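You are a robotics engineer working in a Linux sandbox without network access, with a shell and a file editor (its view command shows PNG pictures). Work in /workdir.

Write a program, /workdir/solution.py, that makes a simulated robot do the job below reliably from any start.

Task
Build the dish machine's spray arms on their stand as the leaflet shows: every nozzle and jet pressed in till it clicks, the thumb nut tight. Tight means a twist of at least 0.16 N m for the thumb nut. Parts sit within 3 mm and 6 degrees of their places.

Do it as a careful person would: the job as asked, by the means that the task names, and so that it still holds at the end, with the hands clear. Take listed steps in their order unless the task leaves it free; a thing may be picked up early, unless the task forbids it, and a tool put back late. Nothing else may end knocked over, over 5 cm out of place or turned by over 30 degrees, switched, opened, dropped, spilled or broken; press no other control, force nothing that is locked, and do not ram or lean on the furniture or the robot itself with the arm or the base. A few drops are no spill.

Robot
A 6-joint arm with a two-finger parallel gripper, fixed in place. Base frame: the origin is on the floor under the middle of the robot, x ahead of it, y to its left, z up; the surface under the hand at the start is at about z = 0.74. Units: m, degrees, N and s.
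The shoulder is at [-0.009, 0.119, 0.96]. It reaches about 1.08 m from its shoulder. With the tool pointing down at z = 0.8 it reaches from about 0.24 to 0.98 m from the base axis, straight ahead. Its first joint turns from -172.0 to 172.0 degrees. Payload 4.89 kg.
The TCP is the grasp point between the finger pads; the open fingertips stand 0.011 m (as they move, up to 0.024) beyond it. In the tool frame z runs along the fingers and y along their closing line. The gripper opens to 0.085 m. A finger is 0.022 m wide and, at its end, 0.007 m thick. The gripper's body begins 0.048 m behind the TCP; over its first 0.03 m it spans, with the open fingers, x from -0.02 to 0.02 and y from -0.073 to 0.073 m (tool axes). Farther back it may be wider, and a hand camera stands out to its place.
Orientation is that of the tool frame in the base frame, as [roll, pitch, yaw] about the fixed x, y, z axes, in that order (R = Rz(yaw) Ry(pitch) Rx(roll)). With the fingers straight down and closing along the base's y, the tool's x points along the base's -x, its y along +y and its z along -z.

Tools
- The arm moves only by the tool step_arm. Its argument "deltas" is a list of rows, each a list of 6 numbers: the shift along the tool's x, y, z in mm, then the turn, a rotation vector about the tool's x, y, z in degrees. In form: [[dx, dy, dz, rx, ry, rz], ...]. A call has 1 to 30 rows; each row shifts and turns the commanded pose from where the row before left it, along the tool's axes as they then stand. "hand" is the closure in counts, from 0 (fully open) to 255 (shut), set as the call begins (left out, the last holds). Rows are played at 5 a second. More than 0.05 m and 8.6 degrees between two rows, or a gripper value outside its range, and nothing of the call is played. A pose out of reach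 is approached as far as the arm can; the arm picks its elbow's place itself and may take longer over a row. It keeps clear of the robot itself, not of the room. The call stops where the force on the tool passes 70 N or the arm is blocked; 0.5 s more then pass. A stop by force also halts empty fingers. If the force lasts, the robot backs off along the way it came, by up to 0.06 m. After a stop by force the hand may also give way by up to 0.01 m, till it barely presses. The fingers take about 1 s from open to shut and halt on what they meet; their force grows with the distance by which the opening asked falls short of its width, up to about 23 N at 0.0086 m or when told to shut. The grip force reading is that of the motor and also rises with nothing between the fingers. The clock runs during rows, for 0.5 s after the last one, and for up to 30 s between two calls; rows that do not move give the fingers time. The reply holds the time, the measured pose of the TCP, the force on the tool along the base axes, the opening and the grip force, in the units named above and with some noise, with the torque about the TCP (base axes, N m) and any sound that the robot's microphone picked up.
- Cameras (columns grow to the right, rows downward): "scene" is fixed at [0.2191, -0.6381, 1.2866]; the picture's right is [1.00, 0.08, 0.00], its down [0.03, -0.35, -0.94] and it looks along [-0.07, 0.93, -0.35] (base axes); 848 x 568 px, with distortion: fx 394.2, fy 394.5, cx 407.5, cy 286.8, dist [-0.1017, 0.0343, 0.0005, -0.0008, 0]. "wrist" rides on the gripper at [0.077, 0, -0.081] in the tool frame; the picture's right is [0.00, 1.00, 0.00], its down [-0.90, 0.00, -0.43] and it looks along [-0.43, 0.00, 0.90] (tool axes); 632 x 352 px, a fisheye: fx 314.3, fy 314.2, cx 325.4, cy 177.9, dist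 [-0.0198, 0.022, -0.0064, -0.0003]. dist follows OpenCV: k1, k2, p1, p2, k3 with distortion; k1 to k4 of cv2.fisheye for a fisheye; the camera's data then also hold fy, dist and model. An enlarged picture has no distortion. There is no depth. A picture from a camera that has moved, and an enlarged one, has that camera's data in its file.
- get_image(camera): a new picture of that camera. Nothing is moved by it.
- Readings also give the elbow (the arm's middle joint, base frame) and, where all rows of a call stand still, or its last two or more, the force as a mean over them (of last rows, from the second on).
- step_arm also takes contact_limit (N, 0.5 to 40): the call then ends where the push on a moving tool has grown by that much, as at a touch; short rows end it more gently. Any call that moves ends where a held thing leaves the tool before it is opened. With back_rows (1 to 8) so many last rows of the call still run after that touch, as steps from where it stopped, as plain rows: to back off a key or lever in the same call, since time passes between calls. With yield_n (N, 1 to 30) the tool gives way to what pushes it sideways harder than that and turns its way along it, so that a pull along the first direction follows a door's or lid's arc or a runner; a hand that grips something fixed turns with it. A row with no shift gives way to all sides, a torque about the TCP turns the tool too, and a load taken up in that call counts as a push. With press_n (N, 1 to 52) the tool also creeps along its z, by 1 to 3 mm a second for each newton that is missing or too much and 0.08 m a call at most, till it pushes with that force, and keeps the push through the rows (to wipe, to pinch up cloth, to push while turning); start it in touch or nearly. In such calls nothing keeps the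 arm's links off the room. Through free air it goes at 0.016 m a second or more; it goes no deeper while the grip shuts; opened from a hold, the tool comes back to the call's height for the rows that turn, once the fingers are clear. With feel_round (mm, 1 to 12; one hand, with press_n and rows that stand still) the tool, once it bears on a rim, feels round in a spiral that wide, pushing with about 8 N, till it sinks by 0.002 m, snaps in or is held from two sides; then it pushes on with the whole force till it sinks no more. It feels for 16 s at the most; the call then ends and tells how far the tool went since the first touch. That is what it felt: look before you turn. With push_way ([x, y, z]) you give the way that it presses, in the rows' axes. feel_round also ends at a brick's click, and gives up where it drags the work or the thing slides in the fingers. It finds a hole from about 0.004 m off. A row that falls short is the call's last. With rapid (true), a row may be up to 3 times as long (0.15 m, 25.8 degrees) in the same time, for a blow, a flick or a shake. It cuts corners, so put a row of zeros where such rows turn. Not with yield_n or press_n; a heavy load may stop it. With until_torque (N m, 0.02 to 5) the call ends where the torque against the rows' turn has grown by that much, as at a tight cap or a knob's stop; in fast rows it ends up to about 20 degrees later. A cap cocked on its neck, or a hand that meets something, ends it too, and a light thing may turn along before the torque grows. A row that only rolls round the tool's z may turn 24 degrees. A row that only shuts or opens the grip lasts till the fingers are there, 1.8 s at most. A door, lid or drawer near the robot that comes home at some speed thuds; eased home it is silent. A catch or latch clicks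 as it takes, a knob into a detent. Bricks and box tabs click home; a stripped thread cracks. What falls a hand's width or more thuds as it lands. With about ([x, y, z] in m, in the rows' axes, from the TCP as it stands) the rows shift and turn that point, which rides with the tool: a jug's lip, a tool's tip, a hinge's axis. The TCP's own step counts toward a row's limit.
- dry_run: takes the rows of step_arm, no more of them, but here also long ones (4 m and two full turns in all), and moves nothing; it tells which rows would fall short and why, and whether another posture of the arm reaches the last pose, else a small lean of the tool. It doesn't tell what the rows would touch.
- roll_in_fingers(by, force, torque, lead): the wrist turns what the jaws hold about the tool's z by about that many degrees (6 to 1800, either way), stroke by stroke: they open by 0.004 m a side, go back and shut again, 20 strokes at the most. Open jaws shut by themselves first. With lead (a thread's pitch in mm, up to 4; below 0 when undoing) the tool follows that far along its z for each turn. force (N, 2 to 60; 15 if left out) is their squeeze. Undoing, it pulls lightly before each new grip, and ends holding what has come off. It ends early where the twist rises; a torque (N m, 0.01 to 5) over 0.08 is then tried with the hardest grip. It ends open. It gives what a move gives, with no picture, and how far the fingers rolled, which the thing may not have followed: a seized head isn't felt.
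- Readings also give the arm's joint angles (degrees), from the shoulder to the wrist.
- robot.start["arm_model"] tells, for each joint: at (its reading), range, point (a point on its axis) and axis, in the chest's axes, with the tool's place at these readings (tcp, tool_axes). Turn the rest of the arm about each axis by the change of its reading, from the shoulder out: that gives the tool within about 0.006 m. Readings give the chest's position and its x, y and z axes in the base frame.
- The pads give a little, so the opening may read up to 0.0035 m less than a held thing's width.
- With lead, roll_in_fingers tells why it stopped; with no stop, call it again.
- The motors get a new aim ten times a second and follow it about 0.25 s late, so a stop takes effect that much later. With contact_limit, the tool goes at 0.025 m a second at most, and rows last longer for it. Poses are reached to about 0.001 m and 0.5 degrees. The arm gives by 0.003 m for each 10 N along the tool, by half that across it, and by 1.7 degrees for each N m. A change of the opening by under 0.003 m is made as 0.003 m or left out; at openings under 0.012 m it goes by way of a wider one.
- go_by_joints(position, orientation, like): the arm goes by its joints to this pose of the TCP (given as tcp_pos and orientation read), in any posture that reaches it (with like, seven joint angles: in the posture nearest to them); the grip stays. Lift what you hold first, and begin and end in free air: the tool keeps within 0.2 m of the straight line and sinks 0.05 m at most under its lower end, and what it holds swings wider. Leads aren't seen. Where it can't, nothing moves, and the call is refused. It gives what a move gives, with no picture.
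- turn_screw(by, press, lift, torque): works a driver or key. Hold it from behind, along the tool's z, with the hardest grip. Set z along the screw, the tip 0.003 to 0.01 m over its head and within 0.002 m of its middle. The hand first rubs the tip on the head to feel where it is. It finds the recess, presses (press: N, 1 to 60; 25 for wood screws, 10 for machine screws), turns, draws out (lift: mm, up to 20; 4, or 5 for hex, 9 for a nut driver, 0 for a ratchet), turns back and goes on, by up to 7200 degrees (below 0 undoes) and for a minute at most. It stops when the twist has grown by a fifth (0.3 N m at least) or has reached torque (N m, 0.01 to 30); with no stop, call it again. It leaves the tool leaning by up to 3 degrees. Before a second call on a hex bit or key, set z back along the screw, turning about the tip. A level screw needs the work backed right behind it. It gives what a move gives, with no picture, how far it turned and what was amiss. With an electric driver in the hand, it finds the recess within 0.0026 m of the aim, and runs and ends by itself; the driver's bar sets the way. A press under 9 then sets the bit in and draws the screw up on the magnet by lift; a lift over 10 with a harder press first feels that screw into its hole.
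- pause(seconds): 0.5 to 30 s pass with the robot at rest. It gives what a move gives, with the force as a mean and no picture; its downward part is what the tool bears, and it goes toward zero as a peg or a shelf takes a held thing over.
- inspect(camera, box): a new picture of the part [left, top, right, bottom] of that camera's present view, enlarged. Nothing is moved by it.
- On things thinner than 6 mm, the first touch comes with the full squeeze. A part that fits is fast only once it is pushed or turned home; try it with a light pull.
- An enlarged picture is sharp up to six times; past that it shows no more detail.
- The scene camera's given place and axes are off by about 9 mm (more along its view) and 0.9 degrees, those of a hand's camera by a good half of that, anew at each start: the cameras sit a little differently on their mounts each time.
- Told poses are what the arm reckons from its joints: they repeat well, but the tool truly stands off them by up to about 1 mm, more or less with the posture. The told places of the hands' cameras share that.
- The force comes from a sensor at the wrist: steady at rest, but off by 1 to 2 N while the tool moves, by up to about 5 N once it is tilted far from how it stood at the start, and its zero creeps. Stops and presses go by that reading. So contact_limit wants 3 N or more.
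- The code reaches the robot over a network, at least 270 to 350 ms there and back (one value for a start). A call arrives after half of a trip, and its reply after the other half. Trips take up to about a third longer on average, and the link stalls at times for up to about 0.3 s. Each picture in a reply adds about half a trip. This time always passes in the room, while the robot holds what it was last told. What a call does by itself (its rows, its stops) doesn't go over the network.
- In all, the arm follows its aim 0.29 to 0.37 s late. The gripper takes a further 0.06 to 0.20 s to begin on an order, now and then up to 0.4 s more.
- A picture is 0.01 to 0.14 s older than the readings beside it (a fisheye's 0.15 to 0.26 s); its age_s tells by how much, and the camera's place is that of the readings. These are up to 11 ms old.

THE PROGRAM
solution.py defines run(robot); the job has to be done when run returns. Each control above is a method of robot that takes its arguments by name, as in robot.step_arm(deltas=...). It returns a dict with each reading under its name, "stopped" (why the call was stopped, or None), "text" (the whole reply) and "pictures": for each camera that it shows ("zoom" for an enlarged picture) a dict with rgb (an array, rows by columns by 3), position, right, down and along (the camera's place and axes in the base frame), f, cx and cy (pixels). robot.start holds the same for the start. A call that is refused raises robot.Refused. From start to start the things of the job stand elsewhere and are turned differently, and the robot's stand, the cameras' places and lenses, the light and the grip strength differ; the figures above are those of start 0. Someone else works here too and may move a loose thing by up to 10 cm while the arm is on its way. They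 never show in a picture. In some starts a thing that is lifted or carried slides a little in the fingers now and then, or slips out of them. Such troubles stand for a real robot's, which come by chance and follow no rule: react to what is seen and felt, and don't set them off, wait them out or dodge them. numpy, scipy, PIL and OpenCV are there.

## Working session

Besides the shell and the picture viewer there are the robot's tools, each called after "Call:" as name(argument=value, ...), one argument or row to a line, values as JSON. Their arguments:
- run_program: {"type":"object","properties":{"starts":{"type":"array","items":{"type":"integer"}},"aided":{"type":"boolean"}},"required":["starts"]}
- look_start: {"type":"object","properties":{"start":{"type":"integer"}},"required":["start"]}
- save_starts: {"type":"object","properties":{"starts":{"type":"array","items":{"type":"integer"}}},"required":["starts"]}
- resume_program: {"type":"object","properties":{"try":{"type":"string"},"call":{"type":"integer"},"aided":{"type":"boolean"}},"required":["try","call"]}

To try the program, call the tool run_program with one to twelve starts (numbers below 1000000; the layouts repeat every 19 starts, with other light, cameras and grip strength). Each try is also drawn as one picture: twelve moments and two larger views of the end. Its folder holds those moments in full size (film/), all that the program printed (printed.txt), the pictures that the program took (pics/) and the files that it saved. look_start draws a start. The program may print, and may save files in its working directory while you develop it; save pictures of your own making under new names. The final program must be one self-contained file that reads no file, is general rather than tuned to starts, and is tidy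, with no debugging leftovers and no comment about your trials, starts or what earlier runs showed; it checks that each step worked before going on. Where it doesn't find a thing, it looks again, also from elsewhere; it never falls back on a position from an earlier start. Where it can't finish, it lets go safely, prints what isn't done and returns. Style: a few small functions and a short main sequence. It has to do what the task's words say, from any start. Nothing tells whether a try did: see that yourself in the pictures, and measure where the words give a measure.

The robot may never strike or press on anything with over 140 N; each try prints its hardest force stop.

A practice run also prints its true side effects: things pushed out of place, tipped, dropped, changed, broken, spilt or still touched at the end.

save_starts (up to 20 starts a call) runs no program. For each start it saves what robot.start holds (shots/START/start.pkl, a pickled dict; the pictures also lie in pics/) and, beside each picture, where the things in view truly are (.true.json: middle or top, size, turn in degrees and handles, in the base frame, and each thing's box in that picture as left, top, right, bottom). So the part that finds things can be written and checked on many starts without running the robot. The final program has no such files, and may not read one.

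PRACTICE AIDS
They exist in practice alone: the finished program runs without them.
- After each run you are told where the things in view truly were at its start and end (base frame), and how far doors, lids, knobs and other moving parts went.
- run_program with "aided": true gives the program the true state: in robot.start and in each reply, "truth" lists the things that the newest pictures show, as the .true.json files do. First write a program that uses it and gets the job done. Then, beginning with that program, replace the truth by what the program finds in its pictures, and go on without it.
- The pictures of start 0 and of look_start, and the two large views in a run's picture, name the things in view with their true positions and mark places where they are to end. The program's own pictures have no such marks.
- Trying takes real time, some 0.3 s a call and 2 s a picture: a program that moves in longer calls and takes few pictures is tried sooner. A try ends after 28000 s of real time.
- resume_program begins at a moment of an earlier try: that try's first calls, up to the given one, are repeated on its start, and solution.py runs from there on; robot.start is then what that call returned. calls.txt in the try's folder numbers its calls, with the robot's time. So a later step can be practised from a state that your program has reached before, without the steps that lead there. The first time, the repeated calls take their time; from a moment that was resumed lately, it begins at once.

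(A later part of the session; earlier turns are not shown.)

```bash
cd /workdir && cat dev/src/00_head.py dev/src/10_shapes.py dev/src/20_vision.py
```

```text
"""Builds the dish machine's spray arms on their stand.

The hand camera maps the bench and is calibrated on the stand. Each part is measured by fitting
its known shape to the edges in a picture, gripped from a direction that is clear, measured again
in the hand, seated and checked. Lengths are in mm, angles in degrees and poses are 4 x 4 matrices.
"""
import re
from collections import deque
from contextlib import suppress
from dataclasses import dataclass, field, replace
from functools import cached_property, lru_cache, partial
from itertools import chain, islice, product

import cv2
import numpy as np
from scipy.linalg import block_diag
from scipy.spatial.transform import Rotation

X, Y, Z = np.eye(3)
BENCH_LEVEL = 740.0
EASY_REACH = 560.0


class Trouble(Exception):
    """A step did not work out."""


class OutOfReach(Trouble):
    """The arm cannot take a pose."""


class Missing(Trouble):
    """A part is nowhere to be seen."""


# ---------------------------------------------------------------- geometry

def unit(v):
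    return v / np.maximum(np.linalg.norm(v, axis=-1, keepdims=True), 1e-9)


def dot(a, b):
    return np.sum(a * b, axis=-1)


def turn(axis, degrees):
    """The rotation about an axis; either may be an array of many."""
    return Rotation.from_rotvec(np.asarray(degrees, float)[..., None] * axis, degrees=True).as_matrix()


def angle_between(a, b):
    return np.degrees(np.arccos(np.clip(dot(unit(a), unit(b)), -1, 1)))


def swing(a, b):
    """The shortest rotation that takes direction a to direction b."""
    axis = np.cross(a, b)
    if np.linalg.norm(axis) < 1e-6:
        axis = np.cross(a, X if abs(a[0]) < 0.9 else Y)
    return turn(unit(axis), angle_between(a, b))


def pose(place=(0, 0, 0), rotation=np.eye(3)):
    place, rotation = np.asarray(place, float), np.asarray(rotation, float)
    T = np.zeros(np.broadcast_shapes(place.shape[:-1], rotation.shape[:-2]) + (4, 4))
    T[..., :3, :3], T[..., :3, 3], T[..., 3, 3] = rotation, place, 1
    return T


def flat_pose(place, heading):
    return pose(place, turn(Z, heading))


def spun(heading):
    return flat_pose((0, 0, 0), heading)


def aimed(place, heading, lean):
    """A tool pose whose fingers lean from straight down toward a heading, with the camera behind them."""
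    return pose(place, turn(Z, heading) @ turn(Y, -np.asarray(lean, float)) @ np.diag([-1.0, 1, -1]))


def between(first, last, share):
    """The pose that share of the way from the first to the last."""
    way = Rotation.from_matrix(first[:3, :3].T @ last[:3, :3]).as_rotvec()
    return pose((1 - share) * first[:3, 3] + share * last[:3, 3],
                first[:3, :3] @ Rotation.from_rotvec(share * way).as_matrix())


def heading_of(v):
    return np.degrees(np.arctan2(v[..., 1], v[..., 0]))


def distance_out(place):
    """How far a place is from the base's axis."""
    return np.linalg.norm(place[..., :2], axis=-1)


def shifted(T, by):
    return pose(T[..., :3, 3] + by, T[..., :3, :3])


def apply(T, points):
    """The points (one, or rows of them) carried by a pose, or by each of many poses."""
    points = np.asarray(points)
    place = T[..., :3, 3] if points.ndim == 1 else T[..., None, :3, 3]
    return points @ np.swapaxes(T[..., :3, :3], -1, -2) + place


def inverse(T):
    return np.linalg.inv(T)


def crossing(origins, targets):
    """The point that is nearest to the rays from each origin through its target."""
    rays = unit(np.subtract(targets, origins))
    across = np.eye(3) - rays[:, :, None] * rays[:, None]
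    return np.linalg.lstsq(across.sum(0), np.einsum("nij,nj->i", across, origins), rcond=None)[0]


def grid(*values):
    """One column for each list of values, with a row for every combination."""
    return [column.ravel() for column in np.meshgrid(*values, indexing="ij")]


def disc(radius):
    size = 2 * int(round(radius)) + 1
    return cv2.getStructuringElement(cv2.MORPH_ELLIPSE, (size, size))


def fill(image, corners, value):
    """Paints the convex hull of the corners."""
    corners = np.round(np.clip(corners, -2e4, 2e4) * 16).astype(np.int32)
    cv2.fillConvexPoly(image, cv2.convexHull(corners), value, cv2.LINE_8, 4)


# ---------------------------------------------------------------- the kit and the gripper

def box(xs, ys, zs):
    return np.array(list(product(xs, ys, zs)), float)


def ring(radius, z, x=0.0, y=0.0, count=40):
    angles = np.linspace(0, 2 * np.pi, count, endpoint=False)
    return np.stack([x + radius * np.cos(angles), y + radius * np.sin(angles), np.full(count, z)], 1)


def turned(*profile, x=0.0, y=0.0):
    """A convex body of revolution through the given (radius, height) pairs."""
    return np.vstack([ring(radius, z, x, y) for radius, z in profile])


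def rounded(half_x, half_y, radius, z):
    corner = ring(radius, z, count=24) @ turn(Z, 7.5).T
    return corner + np.sign(corner) * [half_x - radius, half_y - radius, 0]


@dataclass(eq=False)
class Kind:
    """What all things of one sort share. The origin is under the middle and z is up."""
    name: str
    solids: list                                # convex pieces, each given by its corners
    marks: list = field(default_factory=list)   # closed lines that show as edges
    tint: str = None                            # the picture layer in which the outline shows
    width: float = 0.0                          # across the faces to grip
    band: tuple = (0.0, 0.0)                    # the heights between which those faces run
    faces: int = 0                              # how many ways it can be gripped; 0 if round
    count: int = 1
    seat: float = 0.0                           # the height of its origin on the finished stand
    holes: tuple = ()                           # where an arm takes its plugs
    plate: list = None                          # flat pieces that make up its figure from above
    chamfers: list = None                       # the lines that show in place of the marks from very near

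    @property
    def height(self):
        return max(solid[:, 2].max() for solid in self.solids)

    @property
    def middle(self):
        return Z * np.mean(self.band)

    @property
    def in_hand(self):
        """The shape as it shows between the fingers, where its sides mirror the steel and lose their tint."""
        return replace(self, tint=self.tint and "log", marks=self.chamfers or self.marks)


def plug_kind(name, tint, count, seat, stem, head):
    """A nozzle or jet from the (radius, top) of its stem and of its head, on which a cone sits."""
    radius, top = head[0], head[1] + 5
    solids = [turned((stem[0] - 1.2, 0), (stem[0], 1.2), stem), turned((radius, stem[1]), head, (0.55 * radius, top))]
    marks = [ring(0.3 * radius, top), ring(0.55 * radius, top)]
    return Kind(name, solids, marks, tint, 2 * radius, (stem[1], head[1]), 0, count, seat)


def ring_kind(name, tint, radius, height, seat):
    body = turned((radius - 0.6, 0), (radius, 0.6), (radius, height - 0.6), (radius - 0.6, height))
    return Kind(name, [body], [ring(8.4, height), ring(radius - 0.3, height)], tint, 2 * radius, (0, height), seat=seat)


def arm_kind(name, size, holes, hole_radius, seat):
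    length, width, height = size
    top, holes = rounded(length / 2, width / 2, 5, height), holes + tuple(-x for x in holes)
    marks = [top, ring(8.6, height)] + [ring(hole_radius, height, x) for x in holes]
    return Kind(name, [np.vstack([top, top * [1, 1, 0]])], marks, None, width, (0, height), 2, 1, seat, holes,
                [top])


def nut_kind():
    side = ring(1, 18, count=64)
    side[:, :2] *= 16.5 - 0.48 * np.cos(np.radians(8 * heading_of(side)))[:, None]
    return Kind("thumb nut", [np.vstack([side, side * [1, 1, 0]])], [side * [0.997, 0.997, 1], ring(5.25, 18)],
                None, 32.2, (0, 18), 8, seat=111, chamfers=[side * [0.983, 0.983, 1], ring(5.55, 18)])


def stand_kind():
    solids = [box((-172, 172), (-22, 22), (0.9, 6)), box((-16, 16), (-127.5, 127.5), (0.9, 6)),
              turned((40, 0.9), (40, 7), (39, 8)), turned((18.1, 8), (18.1, 20))]
    for s in (1, -1):
        solids += [box((s * 154, s * 166), (-19.5, 19.5), (6, 30)), box((-13.5, 13.5), (s * 112, s * 124), (6, 86))]
        for t in (1, -1):
            solids += [box((s * 154, s * 166), (t * 19.5, t * 25.7), (6, 42.3)),
                       box((t * 13.5, t * 19.7), (s * 112, s * 124), (6, 98.5))]
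    screws = [ring(4, 7.3, x, y) for x, y in ((110, 0), (-110, 0), (0, 75), (0, -75))]
    return Kind("stand", solids, [ring(18.1, 20)] + screws, "dark", plate=solids[:3])


def board_kind():
    top = rounded(142, 81, 12, 8)
    sockets = [(x, y, 10.2) for x in (67, 117) for y in (-49, 0, 49)]
    sockets += [(17, y, 8.7) for y in (-49, 0, 49)] + [(-37, -50, 8.7)]
    pegs = [(-38, -2, 6.5), (-42, 45, 6.5), (-106, -37, 4.5), (-107, 42, 6.5)]
    solids = [np.vstack([top, top * [1, 1, 0]])]
    solids += [turned((r, 8), (r, 17), x=x, y=y) for x, y, r in sockets]
    solids += [turned((r, 8), (r, 12), x=x, y=y) for x, y, r in pegs]
    return Kind("nozzle board", solids, [ring(r - 3.5, 17, x, y) for x, y, r in sockets], "white", plate=[top])


def leaflet_kind():
    """The origin is in the middle of its foot, and it leans back along x."""
    strips = [box((x, x + 10), (-210, 210), (0,)) for x in range(0, 150, 10)]
    sheet = np.array([[0, -210, 2], [0, 210, 2], [148, 210, 258], [148, -210, 258]], float)
    solids = [np.vstack([strip, strip + np.outer(strip[:, 0] * 1.73 + 3, Z)]) for strip in strips]
    return Kind("leaflet", solids, [sheet], plate=[box((0, 40), (-210, 210), (0,))])


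STAND, BOARD, LEAFLET, NUT = stand_kind(), board_kind(), leaflet_kind(), nut_kind()
SPINDLE = Kind("spindle", [turned((8, 20), (8, 107)), turned((5, 107), (5, 126))])
BEARING = ring_kind("thrust bearing", "orange", 17, 10, seat=20)
WASH_ARM = arm_kind("wash arm", (340, 36, 22), (50, 95, 140), 6.3, seat=30)
NOZZLE = plug_kind("wash nozzle", "blue", 6, 42, stem=(5.9, 10), head=(10, 22))
SLEEVE = ring_kind("spacer sleeve", "dark", 13, 34, seat=52)
RINSE_ARM = arm_kind("rinse arm", (256, 24, 16), (54, 96), 4.9, seat=86)
JET = plug_kind("rinse jet", "red", 4, 93, stem=(4.3, 9), head=(8, 20))
WASHER = ring_kind("top washer", "green", 15, 9, seat=102)
ORDER = (BEARING, WASH_ARM, NOZZLE, SLEEVE, RINSE_ARM, JET, WASHER, NUT)
ARMS = (WASH_ARM, RINSE_ARM)
PLUGS = {NOZZLE: WASH_ARM, JET: RINSE_ARM}
SMALL = (BEARING, NOZZLE, JET, WASHER, SLEEVE, NUT)
DRAB = {SLEEVE: 8.4, NUT: 5.0}    # shadows can pass for these; they are known by holes of that radius


@dataclass(eq=False)
class Thing:
    kind: Kind
    pose: np.ndarray
    seated: bool = False
    view: object = None                         # the picture it was last measured in
    quality: float = 0.0                        # how well its shape matched there
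    tries: int = 0                              # how often the hand has gone for it

    @property
    def axis(self):
        return self.pose[:3, 2]

    @property
    def lies(self):
        return abs(self.axis[2]) < 0.7

    @property
    def middle(self):
        return apply(self.pose, self.kind.middle)

    @property
    def centre(self):
        return apply(self.pose, Z * self.kind.height / 2)

    @property
    def solids(self):
        return [apply(self.pose, solid) for solid in self.kind.solids]

    @property
    def top(self):
        return np.vstack(self.solids)[:, 2].max()

    @property
    def bottom(self):
        return np.vstack(self.solids)[:, 2].min()

    @property
    def is_sure(self):
        """Whether it is known from more than a glimpse from afar."""
        return self.view is None or self.kind in ARMS or self.view.scale(self.middle) > 2.2


FULL_OPENING = 85.0
PAD_HALF = 11.0


def fingertip(opening):
    """How far the fingertips stand beyond the TCP; the linkage swings them out as it shuts."""
    return np.sqrt(57.5 ** 2 - (opening / 2 - 5.5) ** 2) - 34.3


def finger_boxes(opening, shut):
    """The space that the fingers sweep from one opening to a smaller one."""
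    inner, outer, tip = shut / 2, opening / 2, fingertip(shut)
    return [b for s in (1, -1) for b in (
        box((-PAD_HALF, PAD_HALF), (s * inner, s * (outer + 7)), (tip - 38, tip)),
        box((-8, 8), (s * (outer + 7), s * (outer + 13)), (tip - 38, tip - 8)),
        box((-19.5, 19.5), (s * inner, s * (outer + 33)), (-48, tip - 38)))]


BODY_BOXES = [box((-20, 20), (-73, 73), (-100, -48)), box((-36, 36), (-36, 36), (-190, -100)),
              box((40, 98), (-13, 13), (-115, -84)), box((-57, -35), (-21, 21), (-118, -78))]


def skin(solids, spacing):
    """Points over the faces of the solids' bounding boxes."""
    points = []
    for solid in solids:
        low, high = solid.min(0), solid.max(0)
        cloud = np.stack(grid(*[np.linspace(a, b, int(np.ceil((b - a) / spacing)) + 1)
                                for a, b in zip(low, high)]), 1)
        points.append(cloud[((cloud == low) | (cloud == high)).any(1)])
    return np.vstack(points).astype(np.float32)


# ---------------------------------------------------------------- pictures and shape fitting

WOOD_COLOUR = np.array([185.0, 160.0, 112.0])


class Camera:
    """The hand camera: where it is said to sit on the tool, and the error of that."""

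    def __init__(self, start, tool):
        self.lens = start["pictures"]["wrist"]
        self.on_tool = inverse(tool) @ self.told_pose(self.lens)
        self.error, self.gain = np.eye(4), np.ones(3)

    def balance(self, views):
        """Sets the colour gains so that the bench, the yellowest large thing in view, gets a set colour."""
        colours = np.vstack([cv2.blur(view.rgb, (7, 7)).reshape(-1, 3) for view in views]) + 4.0
        colours = colours[colours[:, 1] > 60]
        yellow = np.log(colours[:, 1] / colours[:, 2])
        self.gain = WOOD_COLOUR / np.median(colours[yellow > np.percentile(yellow, 96) - 0.1], 0)
        tint_layer.cache_clear()

    @staticmethod
    def told_pose(picture):
        axes = np.stack([picture["right"], picture["down"], picture["along"]], 1)
        return pose(np.array(picture["position"]) * 1000, Rotation.from_matrix(axes).as_matrix())

    def box_around(self, tool, target, half_width):
        """The part of the fisheye picture that shows the target and that much on each side."""
        ray = apply(inverse(tool @ self.on_tool), target)
        rows, columns = self.lens["rgb"].shape[:2]
        u, v = unit(ray[:2]) * np.radians(angle_between(ray, Z)) * self.lens["f"] + [self.lens["cx"], self.lens["cy"]]
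        half = min(np.arctan2(half_width, np.linalg.norm(ray)) * self.lens["f"], columns / 2 - 1)
        u, v = np.clip(u, half, columns - half), np.clip(v, 12, rows - 12)
        return [int(u - half), int(v - 12), int(u + half), int(v + 12)]


class View:
    """An enlarged, and so undistorted, picture from the hand camera."""

    def __init__(self, picture, camera, opening):
        self.camera, self.told, self.opening = camera, camera.told_pose(picture), opening
        self.rgb, self.f = picture["rgb"], picture["f"]
        self.centre = np.array([picture["cx"], picture["cy"]])
        self.tool = self.told @ inverse(camera.on_tool)
        self.size = np.array(self.rgb.shape[1::-1])

    @property
    def pose(self):
        return self.told @ self.camera.error

    @property
    def from_base(self):
        return inverse(self.pose)

    def project(self, points):
        local = apply(self.from_base, points)
        return self.centre + self.f * local[..., :2] / np.maximum(local[..., 2:], 5)

    def on_level(self, pixels, z):
        """Where the rays through these pixels meet the height z."""
        flat = (np.asarray(pixels, float) - self.centre) / self.f
        rays = np.concatenate([flat, np.ones_like(flat[..., :1])], -1) @ self.pose[:3, :3].T
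        return self.pose[:3, 3] + rays * (z - self.pose[2, 3]) / np.minimum(rays[..., 2:], -1e-3)

    def scale(self, point):
        """Pixels for each mm at that point."""
        return self.f / max(apply(self.from_base, point)[2], 5)

    def mask(self, solids, grow=0.0):
        image = np.zeros(self.rgb.shape[:2], np.uint8)
        for solid in solids:
            if (apply(self.from_base, solid)[:, 2] > 5).any():
                fill(image, self.project(solid), 1)
        return (cv2.dilate(image, disc(grow)) if grow >= 1 else image) > 0

    @cached_property
    def hand(self):
        """Where the gripper hides the bench."""
        half, tip = self.opening / 2, fingertip(self.opening)
        links = [np.vstack([box((-20, 20), (s * half, s * (half + 35)), (tip - 36,)),
                            box((-20, 20), (s * 6, s * 73), (-55,))]) for s in (1, -1)]
        solids = finger_boxes(self.opening, self.opening) + links + [box((-20, 20), (-73, 73), (-55, -46))]
        return self.mask([apply(self.tool, solid) for solid in solids], min(self.f * 0.02, 25))

    def cover(self, things, z):
        """Where the gripper or one of the things hides what lies at the height z."""
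        solids = [np.c_[solid[:, :2], np.maximum(solid[:, 2], z)]
                  for thing in things for solid in thing.solids if solid[:, 2].max() > z]
        return self.hand | self.mask(solids, 1 + self.f / 400)

    def shows(self, pixels, hidden=None, border=2):
        inside = ((pixels > border) & (pixels < self.size - 1 - border)).all(-1)
        if hidden is None:
            return inside
        u, v = np.moveaxis(np.clip(pixels, 0, self.size - 1).astype(int), -1, 0)
        return inside & ~hidden[v, u]

    def layer(self, tint):
        return tint_layer(self, tint)

    def stain(self, tint):
        """Which pixels have that tint."""
        red, green, blue = cv2.split(self.layer("log"))
        return {"blue": lambda: blue - red > 0.25,
                "red": lambda: red - green > np.maximum(0.36, 1.5 * (green - blue)),
                "green": lambda: np.minimum(green - red, green - blue) > 0.12,
                "orange": lambda: (red - green > 0.265 + 0.2 * (5 - red)) & (green - blue > red - green) & (red > 4.6),
                "dark": lambda: (np.maximum(red, blue) < 4.75) | ((np.abs(red - blue) < 0.12) & (red < 5.1))}[tint]()


@lru_cache(maxsize=24)
def tint_layer(view, tint):
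    """The picture as a layer that is high on things of one tint; "log" keeps all three colours."""
    rgb = cv2.GaussianBlur((view.rgb * view.camera.gain).astype(np.float32), (0, 0), 0.9)
    red, green, blue = cv2.split(rgb)
    return {"log": lambda: np.log(rgb + 12), "blue": lambda: (blue - red) / 120, "red": lambda: (red - green) / 100,
            "green": lambda: (green - red) / 90, "orange": lambda: (red - blue - 0.4 * green) / 100,
            "dark": lambda: -np.sqrt(red + green) / 5, "white": lambda: blue / 100,
            "wood": lambda: np.clip((np.log((green + 4) / (blue + 4)) - 0.21) / 0.04, -1, 1)}[tint]()


def trace(view, T, corners, spacing):
    """Points along a closed line of a thing's corners, with their pixels and the normals there."""
    loop = np.vstack([corners, corners[:1]])
    pixels = view.project(apply(T, loop))
    steps = np.diff(pixels, axis=0)
    run = np.r_[0, np.cumsum(np.linalg.norm(steps, axis=1) + 1e-6)]
    at = np.linspace(0, run[-1], max(int(run[-1] / spacing), 12), endpoint=False)
    points = np.stack([np.interp(at, run, column) for column in loop.T], 1)
    normals = unit(steps[np.searchsorted(run, at, "right") - 1] @ [[0, -1], [1, 0]])
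    return points, view.project(apply(T, points)), normals


def outline(view, kind, T, spacing):
    """Points on the silhouette of a thing, with their pixels and outward normals."""
    hulls, parts = [], []
    for solid in kind.solids:
        pixels = view.project(apply(T, solid))
        order = cv2.convexHull(pixels.astype(np.float32), returnPoints=False)[:, 0]
        normals = unit((np.roll(pixels[order], -1, 0) - pixels[order]) @ [[0, -1], [1, 0]])
        hulls.append((normals, dot(normals, pixels[order])))
        parts.append(trace(view, T, solid[order], spacing))
    points, pixels, normals = (np.vstack(column) for column in zip(*parts))
    outside = np.all([((pixels + 0.4 * normals) @ n.T - c).max(1) > 0 for n, c in hulls], 0)
    return points[outside], pixels[outside], normals[outside]


def edge_offsets(layer, pixels, normals, span):
    """How far along each normal the nearest strong edge lies, and how strong it is."""
    step = max(1.0, span / 10)
    ticks = np.arange(-np.ceil(span / step) - 2, np.ceil(span / step) + 3) * step
    line = pixels[:, None] + ticks[:, None] * normals[:, None]
    sides = [line + side * (normals @ [[0, 1], [-1, 0]])[:, None] for side in (-2, 0, 2)]
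    values = np.mean([cv2.remap(layer, side.astype(np.float32), None, cv2.INTER_LINEAR,
                                borderMode=cv2.BORDER_REPLICATE) for side in sides], 0)
    fall = values[:, :-2] - values[:, 2:]
    strength = np.linalg.norm(fall, axis=2) if fall.ndim == 3 else fall
    before, here, after = strength[:, :-2], strength[:, 1:-1], strength[:, 2:]
    peaks = here * (here >= before) * (here >= after) * np.exp(-0.7 * (ticks[2:-2] / span) ** 2)
    best = np.arange(len(pixels)), peaks.argmax(1)
    bend = np.maximum(2 * here[best] - before[best] - after[best], 1e-6)
    return ticks[2:-2][best[1]] + step * np.clip((after[best] - before[best]) / bend / 2, -1, 1), peaks[best]


def match_edges(view, kind, T, reach, hidden):
    """Pairs points of the shape with edges within reach: points, edge pixels, normals and weights."""
    scale = view.scale(T[:3, 3])
    span, spacing = max(reach * scale, 2.5), max(scale * 0.8, 4.0)
    lines = [(outline(view, kind, T, spacing), kind.tint)] if kind.tint else []
    if kind.marks and dot(T[:3, 2], unit(view.pose[:3, 3] - T[:3, 3])) > 0.3:
        traced = [trace(view, T, mark, spacing / 2) for mark in kind.marks]
        lines.append(([np.vstack(column) for column in zip(*traced)], "log"))
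    found = [np.zeros((0, 8))]
    for (points, pixels, normals), tint in lines:
        seen = view.shows(pixels, hidden)
        if seen.any():
            offsets, strength = edge_offsets(view.layer(tint), pixels[seen], normals[seen], span)
            edges = pixels[seen] + offsets[:, None] * normals[seen]
            found.append(np.c_[points[seen], edges, normals[seen], np.clip(strength / 0.1 - 0.3, 0, 1)])
    found = np.vstack(found)
    return found[:, :3], found[:, 3:5], found[:, 5:7], found[:, 7]


def misfit(view, T, centre, swell, match):
    """The points' distances from their edges in pixels, and how these change with the thing, camera and swell."""
    points, edges, normals, _ = match
    world, axes = apply(T, points), view.pose[:3, :3]
    local = apply(view.from_base, world)
    scale = view.f / local[:, 2]
    slope = np.c_[normals, -dot(normals, local[:, :2]) / local[:, 2]] * scale[:, None]
    pull = slope @ axes.T
    jacobian = np.c_[pull, np.cross(world - centre, pull), -slope, -np.cross(local, slope), scale]
    return dot(view.project(world) - edges, normals) + swell * scale, jacobian


def fit(views, kind, T, doubt, reaches, hidden=None, up=Z, calibrate=False):
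    """Fits a shape to pictures, from the pose T on. Returns the pose and the share of its edges found.

    doubt is how far T may be off: across and along the direction up, in tilt from it and in heading about it.
    The last unknown is the swell, by which blur and reflections move all edges outward.
    """
    hidden = hidden or [None] * len(views)
    side, height, tilt, heading = doubt
    mount = [12, 12, 12, 0.02, 0.02, 0.02] if calibrate else [1e-6] * 6
    axes = block_diag(swing(Z, up), swing(Z, up), np.eye(7))
    prior = axes * np.r_[side, side, height, np.radians([tilt, tilt, heading]), mount, 0.2] ** -2.0 @ axes.T
    moved, camera = np.zeros(13), views[0].camera
    for reach in reaches:
        matches = [match_edges(view, kind, T, reach, mask) for view, mask in zip(views, hidden)]
        for narrowing in (0.5, 0.25, 0.15):
            centre, normal, gradient = apply(T, kind.middle), prior.copy(), prior @ moved
            for view, match in zip(views, matches):
                error, jacobian = misfit(view, T, centre, moved[12], match)
                width = max(reach * view.scale(centre) * narrowing, 0.6)
                weight = match[3] / (width ** 2 + error ** 2) * min(1.0, 60 / max(len(error), 1))
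                normal += jacobian.T * weight @ jacobian
                gradient += jacobian.T @ (weight * error)
            step = -np.linalg.solve(normal, gradient)
            moved += step
            T = pose(centre + step[:3], Rotation.from_rotvec(step[3:6]).as_matrix()) @ shifted(T, -centre)
            if calibrate:
                camera.error = camera.error @ pose(step[6:9], Rotation.from_rotvec(step[9:12]).as_matrix())
    errors = [np.abs(misfit(view, T, centre, moved[12], match)[0]) / max(0.4 * view.scale(centre), 1.2)
              for view, match in zip(views, matches)]
    hits = np.concatenate([match[3] * (error < 1) for match, error in zip(matches, errors)])
    return T, (hits.mean() if len(hits) > 15 else 0.0)


def best_fit(fits):
    """The best of some pairs of a pose and its quality."""
    return max(fits, key=lambda pair: pair[1])
```

```bash
cd /workdir && cat dev/src/30_detect.py dev/src/35_bench.py
```

```text
# ---------------------------------------------------------------- finding things

class Patch:
    """A square of the bench's plane in cells; x runs along the columns and y along the rows."""

    def __init__(self, centre, half, cell):
        self.corner, self.cell, self.count = np.asarray(centre)[:2] - half, cell, int(2 * half / cell) + 1

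    def blank(self):
        return np.zeros((self.count, self.count), np.float32)

    def cells(self, points):
        return (points[..., :2] - self.corner) / self.cell

    def points(self, cells, z):
        flat = self.corner + np.asarray(cells) * self.cell
        return np.concatenate([flat, np.full_like(flat[..., :1], z)], -1)

    def everywhere(self, z):
        return self.points(np.indices((self.count, self.count))[::-1].transpose(1, 2, 0), z)

    def read(self, image, points):
        columns, rows = np.moveaxis(np.clip(self.cells(points) + 0.5, 0, self.count - 1).astype(np.int32), -1, 0)
        return image[rows, columns]

    def mask(self, solids):
        image = self.blank()
        for solid in solids:
            fill(image, self.cells(solid), 1)
        return image

    def wood(self, views, things, z):
        """The plane at height z as the views show it: 1 for wood, -1 for anything else, 0 if unseen."""
        points = self.everywhere(z)
        total, weights = self.blank(), self.blank()
        for view in views:
            pixels = view.project(points).astype(np.float32)
            rays = points - view.pose[:3, 3]
            seen = view.shows(pixels, view.cover(things, z - 25))
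            weight = seen * (view.f * rays[..., 2] / dot(rays, rays)) ** 4
            total += weight * cv2.remap(view.layer("wood"), pixels, None, cv2.INTER_LINEAR)
            weights += weight
        return total / (weights + 1e-4)


def figure_matches(wood, patch, kind, headings):
    """For each heading, where the kind's figure best stands out from the wood: (score, cell, heading)."""
    reach = max(np.linalg.norm(piece[:, :2], axis=1).max() for piece in kind.plate)
    stencil = Patch((0, 0), patch.cell * np.ceil((reach + 25) / patch.cell), patch.cell)
    for heading in headings:
        inside = stencil.mask([piece @ turn(Z, heading).T for piece in kind.plate])
        around = cv2.dilate(inside, disc(18 / patch.cell)) - cv2.dilate(inside, disc(5 / patch.cell))
        if kind is LEAFLET:
            around *= 1 - stencil.mask([box((0, 80), (-250, 250), (0,)) @ turn(Z, heading).T])
        scores = [cv2.filter2D(wood, -1, part / abs(part.sum()), borderType=cv2.BORDER_CONSTANT)
                  for part in (around, -inside)]
        _, score, _, cell = cv2.minMaxLoc(np.minimum(*scores) + 0.5 * np.maximum(*scores))
        yield score / 1.5, cell, heading


def find_large(views, kind, known, patch, level, headings=range(0, 180, 3), raised=0):
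    """Looks for the stand, the board, the leaflet or an arm; returns None if it does not show.

    A thing that is raised by about that many mm lies on something else, and may be tilted.
    """
    top = level + raised + max(piece[:, 2].max() for piece in kind.plate)
    score, cell, heading = max(figure_matches(patch.wood(views, known, top), patch, kind, headings))
    if score < 0.45:
        return None
    place = patch.points(cell, level + raised)
    views = [view for view in views if view.shows(view.project(place), border=-300)]
    hidden = [view.cover(known, top) for view in views]
    turns = turn(Y, [0, 5, -5]) if raised else turn(Z, [0, 180] if kind is BOARD else [0])
    doubt, reaches = ((8, 6, 3, 4), (8, 8, 6, 6, 4, 2.5)) if raised else ((8, 0.05, 0.02, 4), (8, 6, 4, 2.5))
    T, support = best_fit(fit(views, kind, guess, doubt, reaches, hidden)
                          for guess in pose(place, turn(Z, heading) @ turns))
    return Thing(kind, T, quality=support) if support > (0.6 if kind in ARMS else 0.3) else None


def find_arm(views, kind, known, patch, level):
    """Looks for an arm flat on the bench and, failing that, on top of other things."""
    return next(filter(None, (find_large(views, kind, known, patch, level, raised=by) for by in (0, 12, 45))), None)


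def resting_poses(kind):
    """The ways in which a small part can rest, as poses with the bench at z = 0 under its middle."""
    rotations, heights = [np.eye(3)], [kind.middle[2]]
    if kind in PLUGS:
        rotations, heights = rotations + [turn(X, 180)], heights + [kind.height - kind.middle[2]]
    if kind in PLUGS or kind is SLEEVE:
        lying = list(turn(Z, np.arange(0, 360 if kind in PLUGS else 180, 15)) @ turn(Y, 90))
        rotations, heights = rotations + lying, heights + [kind.width / 2] * len(lying)
    return pose(np.outer(heights, Z), np.array(rotations)) @ pose(-kind.middle)


def blobs(view, kind, taken):
    """Where the picture has the kind's colour, with holes filled. For the nut, where it is not wood."""
    stain = (view.stain(kind.tint) if kind.tint else view.layer("wood") < 0) & ~taken
    contours = cv2.findContours(stain.astype(np.uint8), cv2.RETR_EXTERNAL, cv2.CHAIN_APPROX_SIMPLE)[0]
    return cv2.drawContours(np.zeros(stain.shape, np.uint8), contours, -1, 1, -1) > 0


def figure(view, kind, T):
    """The pixels on which a thing's colour is to be expected. The nut's sides mirror what is around it."""
    return view.mask([apply(T, solid) for solid in (kind.solids if kind.tint else kind.marks)])


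def likeness(view, kind, T, stain, hidden):
    """The share of a thing's figure that has its colour, and the share of the figure that is in view."""
    pixels = view.project(apply(T, np.vstack(kind.solids))).astype(np.float32)
    shown = figure(view, kind, T) & ~hidden
    whole = cv2.contourArea(cv2.convexHull(pixels))
    return np.count_nonzero(shown & stain) / (np.count_nonzero(shown) + 1), np.count_nonzero(shown) / (whole + 1)


def thick_spots(view, kind, stain, level):
    """The middles of the blobs that are thick enough to be such a part, thickest first."""
    depth = cv2.distanceTransform(stain.astype(np.uint8), cv2.DIST_L2, 5)
    for _ in range(30):
        _, radius, _, pixel = cv2.minMaxLoc(depth)
        if radius < 2:
            return
        expected = kind.width / 2 * view.scale(view.on_level(pixel, level))
        cv2.circle(depth, pixel, int(max(radius, expected) * 1.3), 0, -1)
        if 0.5 * expected < radius < 1.6 * expected:
            yield pixel


def dark_holes(view, kind, stain, level):
    """Dark spots in the stain that have the size of a drab part's hole, darkest first."""
    scale = view.scale(view.on_level(view.size / 2, level))
    size, shade = DRAB[kind] * scale, view.layer("log")[..., 1]
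    depth = cv2.GaussianBlur(shade, (0, 0), 1.6 * size) - cv2.GaussianBlur(shade, (0, 0), 0.5 * size)
    depth *= stain & (cv2.blur(stain.astype(np.float32), (int(20 * scale),) * 2) > 0.6)
    for _ in range(10):
        _, contrast, _, pixel = cv2.minMaxLoc(depth)
        if contrast < 0.12:
            return
        cv2.circle(depth, pixel, int(2.5 * size), 0, -1)
        yield pixel


def blob_middle(stain, pixel, radius):
    """The middle of the stain around a pixel."""
    spots = np.argwhere(stain)[:, ::-1]
    for _ in range(3):
        near = spots[np.linalg.norm(spots - pixel, axis=1) < radius]
        pixel = near.mean(0) if len(near) else pixel
    return pixel


def fit_small(views, kind, guess, doubt, reaches, hidden):
    """Fits a small part. The nut's lobes may lie either way, and its tilt is changed only for a much better fit."""
    if kind is not NUT:
        return fit(views, kind, guess, doubt, reaches, hidden)
    untilted = best_fit(fit(views, kind, guess @ spun(heading), (doubt[0], 0.5, 1, doubt[3]), reaches, hidden)
                        for heading in (0, 22.5))
    T, support = fit(views, kind, untilted[0], doubt, reaches, hidden)
    return best_fit([untilted, (T, support - 0.1)])


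def best_match(view, kind, guesses, stain, hidden):
    """Fits a few unlike guesses that cover the most of the colour; returns the best pose and its quality."""
    def gain(T):
        shown = figure(view, kind, T) & ~hidden
        return (2 * np.count_nonzero(shown & stain) - np.count_nonzero(shown)) / view.scale(T[:3, 3]) ** 2

    def unlike(a, b):
        return angle_between(a[:3, 2], b[:3, 2]) > 25 or abs(a[2, 3] - b[2, 3]) > 5

    chosen, results = [], []
    for guess in sorted(guesses, key=gain, reverse=True):
        if len(chosen) < 4 and all(unlike(guess, other) for other in chosen):
            chosen.append(guess)
            T, support = fit_small([view], kind, guess, (4, 0.5, 8, 15), (4, 2, 1.2), [hidden])
            results.append((T, support * likeness(view, kind, T, stain, hidden)[0]))
    return best_fit(results)


# ---------------------------------------------------------------- what is known of the bench

GOOD_MATCH = 0.45


class Relief:
    """The height of the highest thing over each cell of a patch."""

    def __init__(self, patch, things, ground):
        self.patch, self.heights, self.grown = patch, patch.blank() + ground, {}
        solids = [solid for thing in things for solid in thing.solids]
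        for solid in sorted(solids, key=lambda solid: solid[:, 2].max()):
            fill(self.heights, patch.cells(solid), solid[:, 2].max())

    def near(self, points, margin):
        """The greatest height within the margin of each point."""
        if margin not in self.grown:
            self.grown[margin] = cv2.dilate(self.heights, disc(margin / self.patch.cell))
        return self.patch.read(self.grown[margin], points)

    def gap(self, points, margin):
        """How far the lowest of each row of points is above what lies within the margin."""
        return (points[..., 2] - self.near(points, margin)).min(-1)


class Bench:
    """The things on the bench and the lie of the bench itself."""

    def __init__(self, stand):
        self.stand, self.level = stand.pose, stand.pose[2, 3]
        self.things = [stand, Thing(SPINDLE, stand.pose)]
        self.patch = Patch(stand.pose[:3, 3], 1000, 4)
        self.back = self.stand[:3, 1] * np.sign(self.stand[:3, 1] @ self.stand[:3, 3])
        self.top, self.bare = self.patch.blank() + 1, self.patch.blank()
        self.ground = self.patch.blank() + self.level
        self.last_seen, self.phantoms = {}, []

    def of(self, *kinds):
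        return [thing for thing in self.things if thing.kind in kinds]

    def loose(self, *kinds):
        return [thing for thing in self.of(*kinds) if not thing.seated]

    def lacking(self, kind):
        """How many parts of that kind the stand still lacks."""
        return kind.count - sum(thing.seated for thing in self.of(kind))

    def others(self, thing):
        return [other for other in self.things if other is not thing]

    def nearest(self, kind, place, reach):
        """The loose thing of that kind that is nearest to a place, if there is one within reach."""
        distances = {thing: np.linalg.norm(thing.middle - place) for thing in self.loose(kind)}
        return min((thing for thing in distances if distances[thing] < reach), key=distances.get, default=None)

    def forget(self, thing):
        self.things.remove(thing)
        self.last_seen[thing.kind] = thing.middle

    def add(self, thing):
        """Notes a part, in place of anything loose that it has been taken for."""
        mistaken = self.nearest(thing.kind, thing.middle, 15)
        self.things = self.others(mistaken) + [thing]

    def chart(self, views):
        """Maps the bench top and the large loose things on it."""
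        self.things = [thing for thing in self.things if thing not in self.loose(BOARD, *ARMS)]
        finders = {LEAFLET: partial(find_large, headings=heading_of(self.back) + np.arange(-45, 46, 3)),
                   BOARD: find_large, WASH_ARM: find_arm, RINSE_ARM: find_arm}
        for kind, find in finders.items():
            patch = Patch(self.stand[:3, 3], 480, 4) if kind is LEAFLET else self.patch
            found = None if self.of(kind) else find(views, kind, self.things, patch, self.level)
            self.things += [found] if found else []
        wood = self.patch.wood(views, self.things, self.level)
        self.top = self.best_rectangle(np.clip(wood - 0.6, -0.4, 0.4) * (wood != 0))
        self.bare = self.top * (cv2.blur(wood, (3, 3)) > 0.1)
        self.fence(wood)

    def best_rectangle(self, scores):
        """The cells of the rectangle around the stand, and square to it, that has the highest sum."""
        steps = (apply(inverse(self.stand), self.patch.everywhere(0))[..., :2] / self.patch.cell + 400).astype(int)
        inside = np.abs(steps - 400) < 50
        for axis in (0, 1, 0, 1):
            run = np.cumsum(np.bincount(steps[..., axis].ravel(), (scores * inside[..., 1 - axis]).ravel()))
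            inside[..., axis] = (steps[..., axis] > run[:400].argmin()) & (steps[..., axis] <= 400 + run[400:].argmax())
        return inside.all(-1).astype(np.float32)

    def fence(self, wood):
        """Raises the ground over strange things, beside the bench and behind the leaflet, where the wall is."""
        behind = self.patch.everywhere(0) @ self.back
        front = behind[self.top > 0].min()
        wall = max([(solid @ self.back).max() for thing in self.of(LEAFLET) for solid in thing.solids], default=1000)
        strange = cv2.morphologyEx((wood < 0) * self.top, cv2.MORPH_OPEN, disc(6)) > 0
        strange &= behind > self.stand[:3, 3] @ self.back
        beside = (self.top == 0) & (behind > front + 60)
        heights = [700, 80, 60 if self.of(LEAFLET) else LEAFLET.height]
        self.ground = self.level + np.select([behind > wall + 20, beside, strange], heights).astype(np.float32)

    def relief(self, things, around=None):
        """A coarse relief of the whole bench, or a fine one around a point."""
        if around is None:
            return Relief(self.patch, things, self.ground)
        return Relief(Patch(around, 140, 0.75), things, self.level)

    def guesses(self, view, kind, pixel, by_hole):
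        """The poses in which a part could rest with its middle or its hole at a pixel, by the height it rests on."""
        flat = self.of(STAND, BOARD, *ARMS)
        relief = self.relief(flat, view.on_level(pixel, self.level + 40))
        floors = {solid[:, 2].max() for thing in flat for solid in thing.solids[:3 if thing.kind is STAND else None]}
        found, on_bench = {}, []
        for floor, T in product(floors | {self.level}, resting_poses(kind)[:1 if by_hole else None]):
            seen = apply(T, Z * kind.height if by_hole else kind.middle)
            place = view.on_level(pixel, floor + seen[2]) - seen
            if floor == self.level:
                on_bench.append(shifted(T, place))
            if abs(relief.near(place, 0) - floor) < 0.5:
                found.setdefault(floor, []).append(shifted(T, place))
        return found or {self.level: on_bench}

    def match(self, view, kind, stain, pixel, others, by_hole, taken=False):
        """The part that best explains a hole or the stain at a pixel; its quality is 0 if too little of it shows."""
        if not by_hole:
            pixel = blob_middle(stain, pixel, 0.85 * kind.width * view.scale(view.on_level(pixel, self.level + 10)))
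        found = []
        for floor, guesses in self.guesses(view, kind, pixel, by_hole).items():
            hidden = view.cover(others, max(floor + 9, self.level + 18)) | taken
            T, quality = best_match(view, kind, guesses, stain, hidden)
            shown = likeness(view, kind, T, stain, hidden)[1]
            found.append(Thing(kind, T, view=view, quality=quality * (shown > 0.45)))
        return max(found, key=lambda thing: thing.quality)

    def update(self, view):
        """Brings the small loose parts in line with what the view shows."""
        for thing in self.loose(*SMALL):
            self.confirm(view, thing)
        for kind in SMALL:
            if kind not in DRAB or not any(thing.is_sure for thing in self.of(kind)):
                self.discover(view, kind)

    def confirm(self, view, thing):
        """Measures a part anew if this view is about as sharp as any before, and forgets it if it is gone."""
        kind, sharpness = thing.kind, min(thing.view.scale(thing.middle), 2.5) if thing.view else 0
        if view.scale(thing.middle) < 0.8 * sharpness or not view.shows(view.project(thing.middle)):
            return
        hidden = view.cover(self.others(thing), max(thing.middle[2], self.level + 18))
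        stain = blobs(view, kind, hidden)
        coloured, shown = likeness(view, kind, thing.pose, stain, hidden)
        if shown < 0.5:
            return
        pixel = view.project(apply(thing.pose, Z * kind.height if kind is NUT else kind.middle))
        fresh = self.match(view, kind, stain, pixel, self.others(thing), by_hole=kind is NUT)
        T, quality = best_fit([best_match(view, kind, [thing.pose], stain, hidden), (fresh.pose, fresh.quality)])
        if quality > GOOD_MATCH:
            thing.pose, thing.view, thing.quality = T, view, quality
        elif coloured < 0.25 or thing.quality < 0.65:
            self.forget(thing)

    def explained(self, view, *kinds):
        """Where the view shows the gripper, the leaflet or known things of these kinds."""
        solids = [solid for thing in self.of(LEAFLET, *kinds) for solid in thing.solids]
        return view.hand | view.mask(solids, 2 * view.scale(view.on_level(view.size / 2, self.level)))

    def sightings(self, view, kind):
        """What could be parts of that kind, going by blobs of its colour and, if it is drab, by dark holes."""
        def on_bench(pixel):
            place = view.on_level(pixel, self.level + 10)
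            return self.patch.read(self.top, place) and self.patch.read(self.ground, place) < self.level + 100

        if kind.tint:
            taken = self.explained(view, STAND, SPINDLE, *ORDER) if kind in DRAB else self.explained(view, kind)
            stain = blobs(view, kind, taken)
            for pixel in filter(on_bench, thick_spots(view, kind, stain, self.level)):
                yield self.match(view, kind, stain, pixel, self.things, by_hole=False, taken=taken & (kind in DRAB))
        if kind in DRAB:
            stain = blobs(view, kind, self.explained(view, SPINDLE, *ORDER))
            sockets = view.mask([apply(board.pose, mark) for board in self.of(BOARD) for mark in BOARD.marks], 2)
            for pixel in filter(on_bench, dark_holes(view, kind, stain & ~sockets, self.level)):
                yield self.match(view, kind, stain, pixel, self.things, by_hole=True)

    def discover(self, view, kind):
        """Adds the parts of one kind that the view shows and that are not known."""
        for found in sorted(self.sightings(view, kind), key=lambda thing: -thing.quality):
            known = self.of(kind) + [thing for thing in self.phantoms if thing.kind is kind and found.quality < 0.75]
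            if found.quality > GOOD_MATCH and all(np.linalg.norm(found.middle - thing.middle) > 0.8 * kind.width
                                                  for thing in known):
                self.things.append(found)
```

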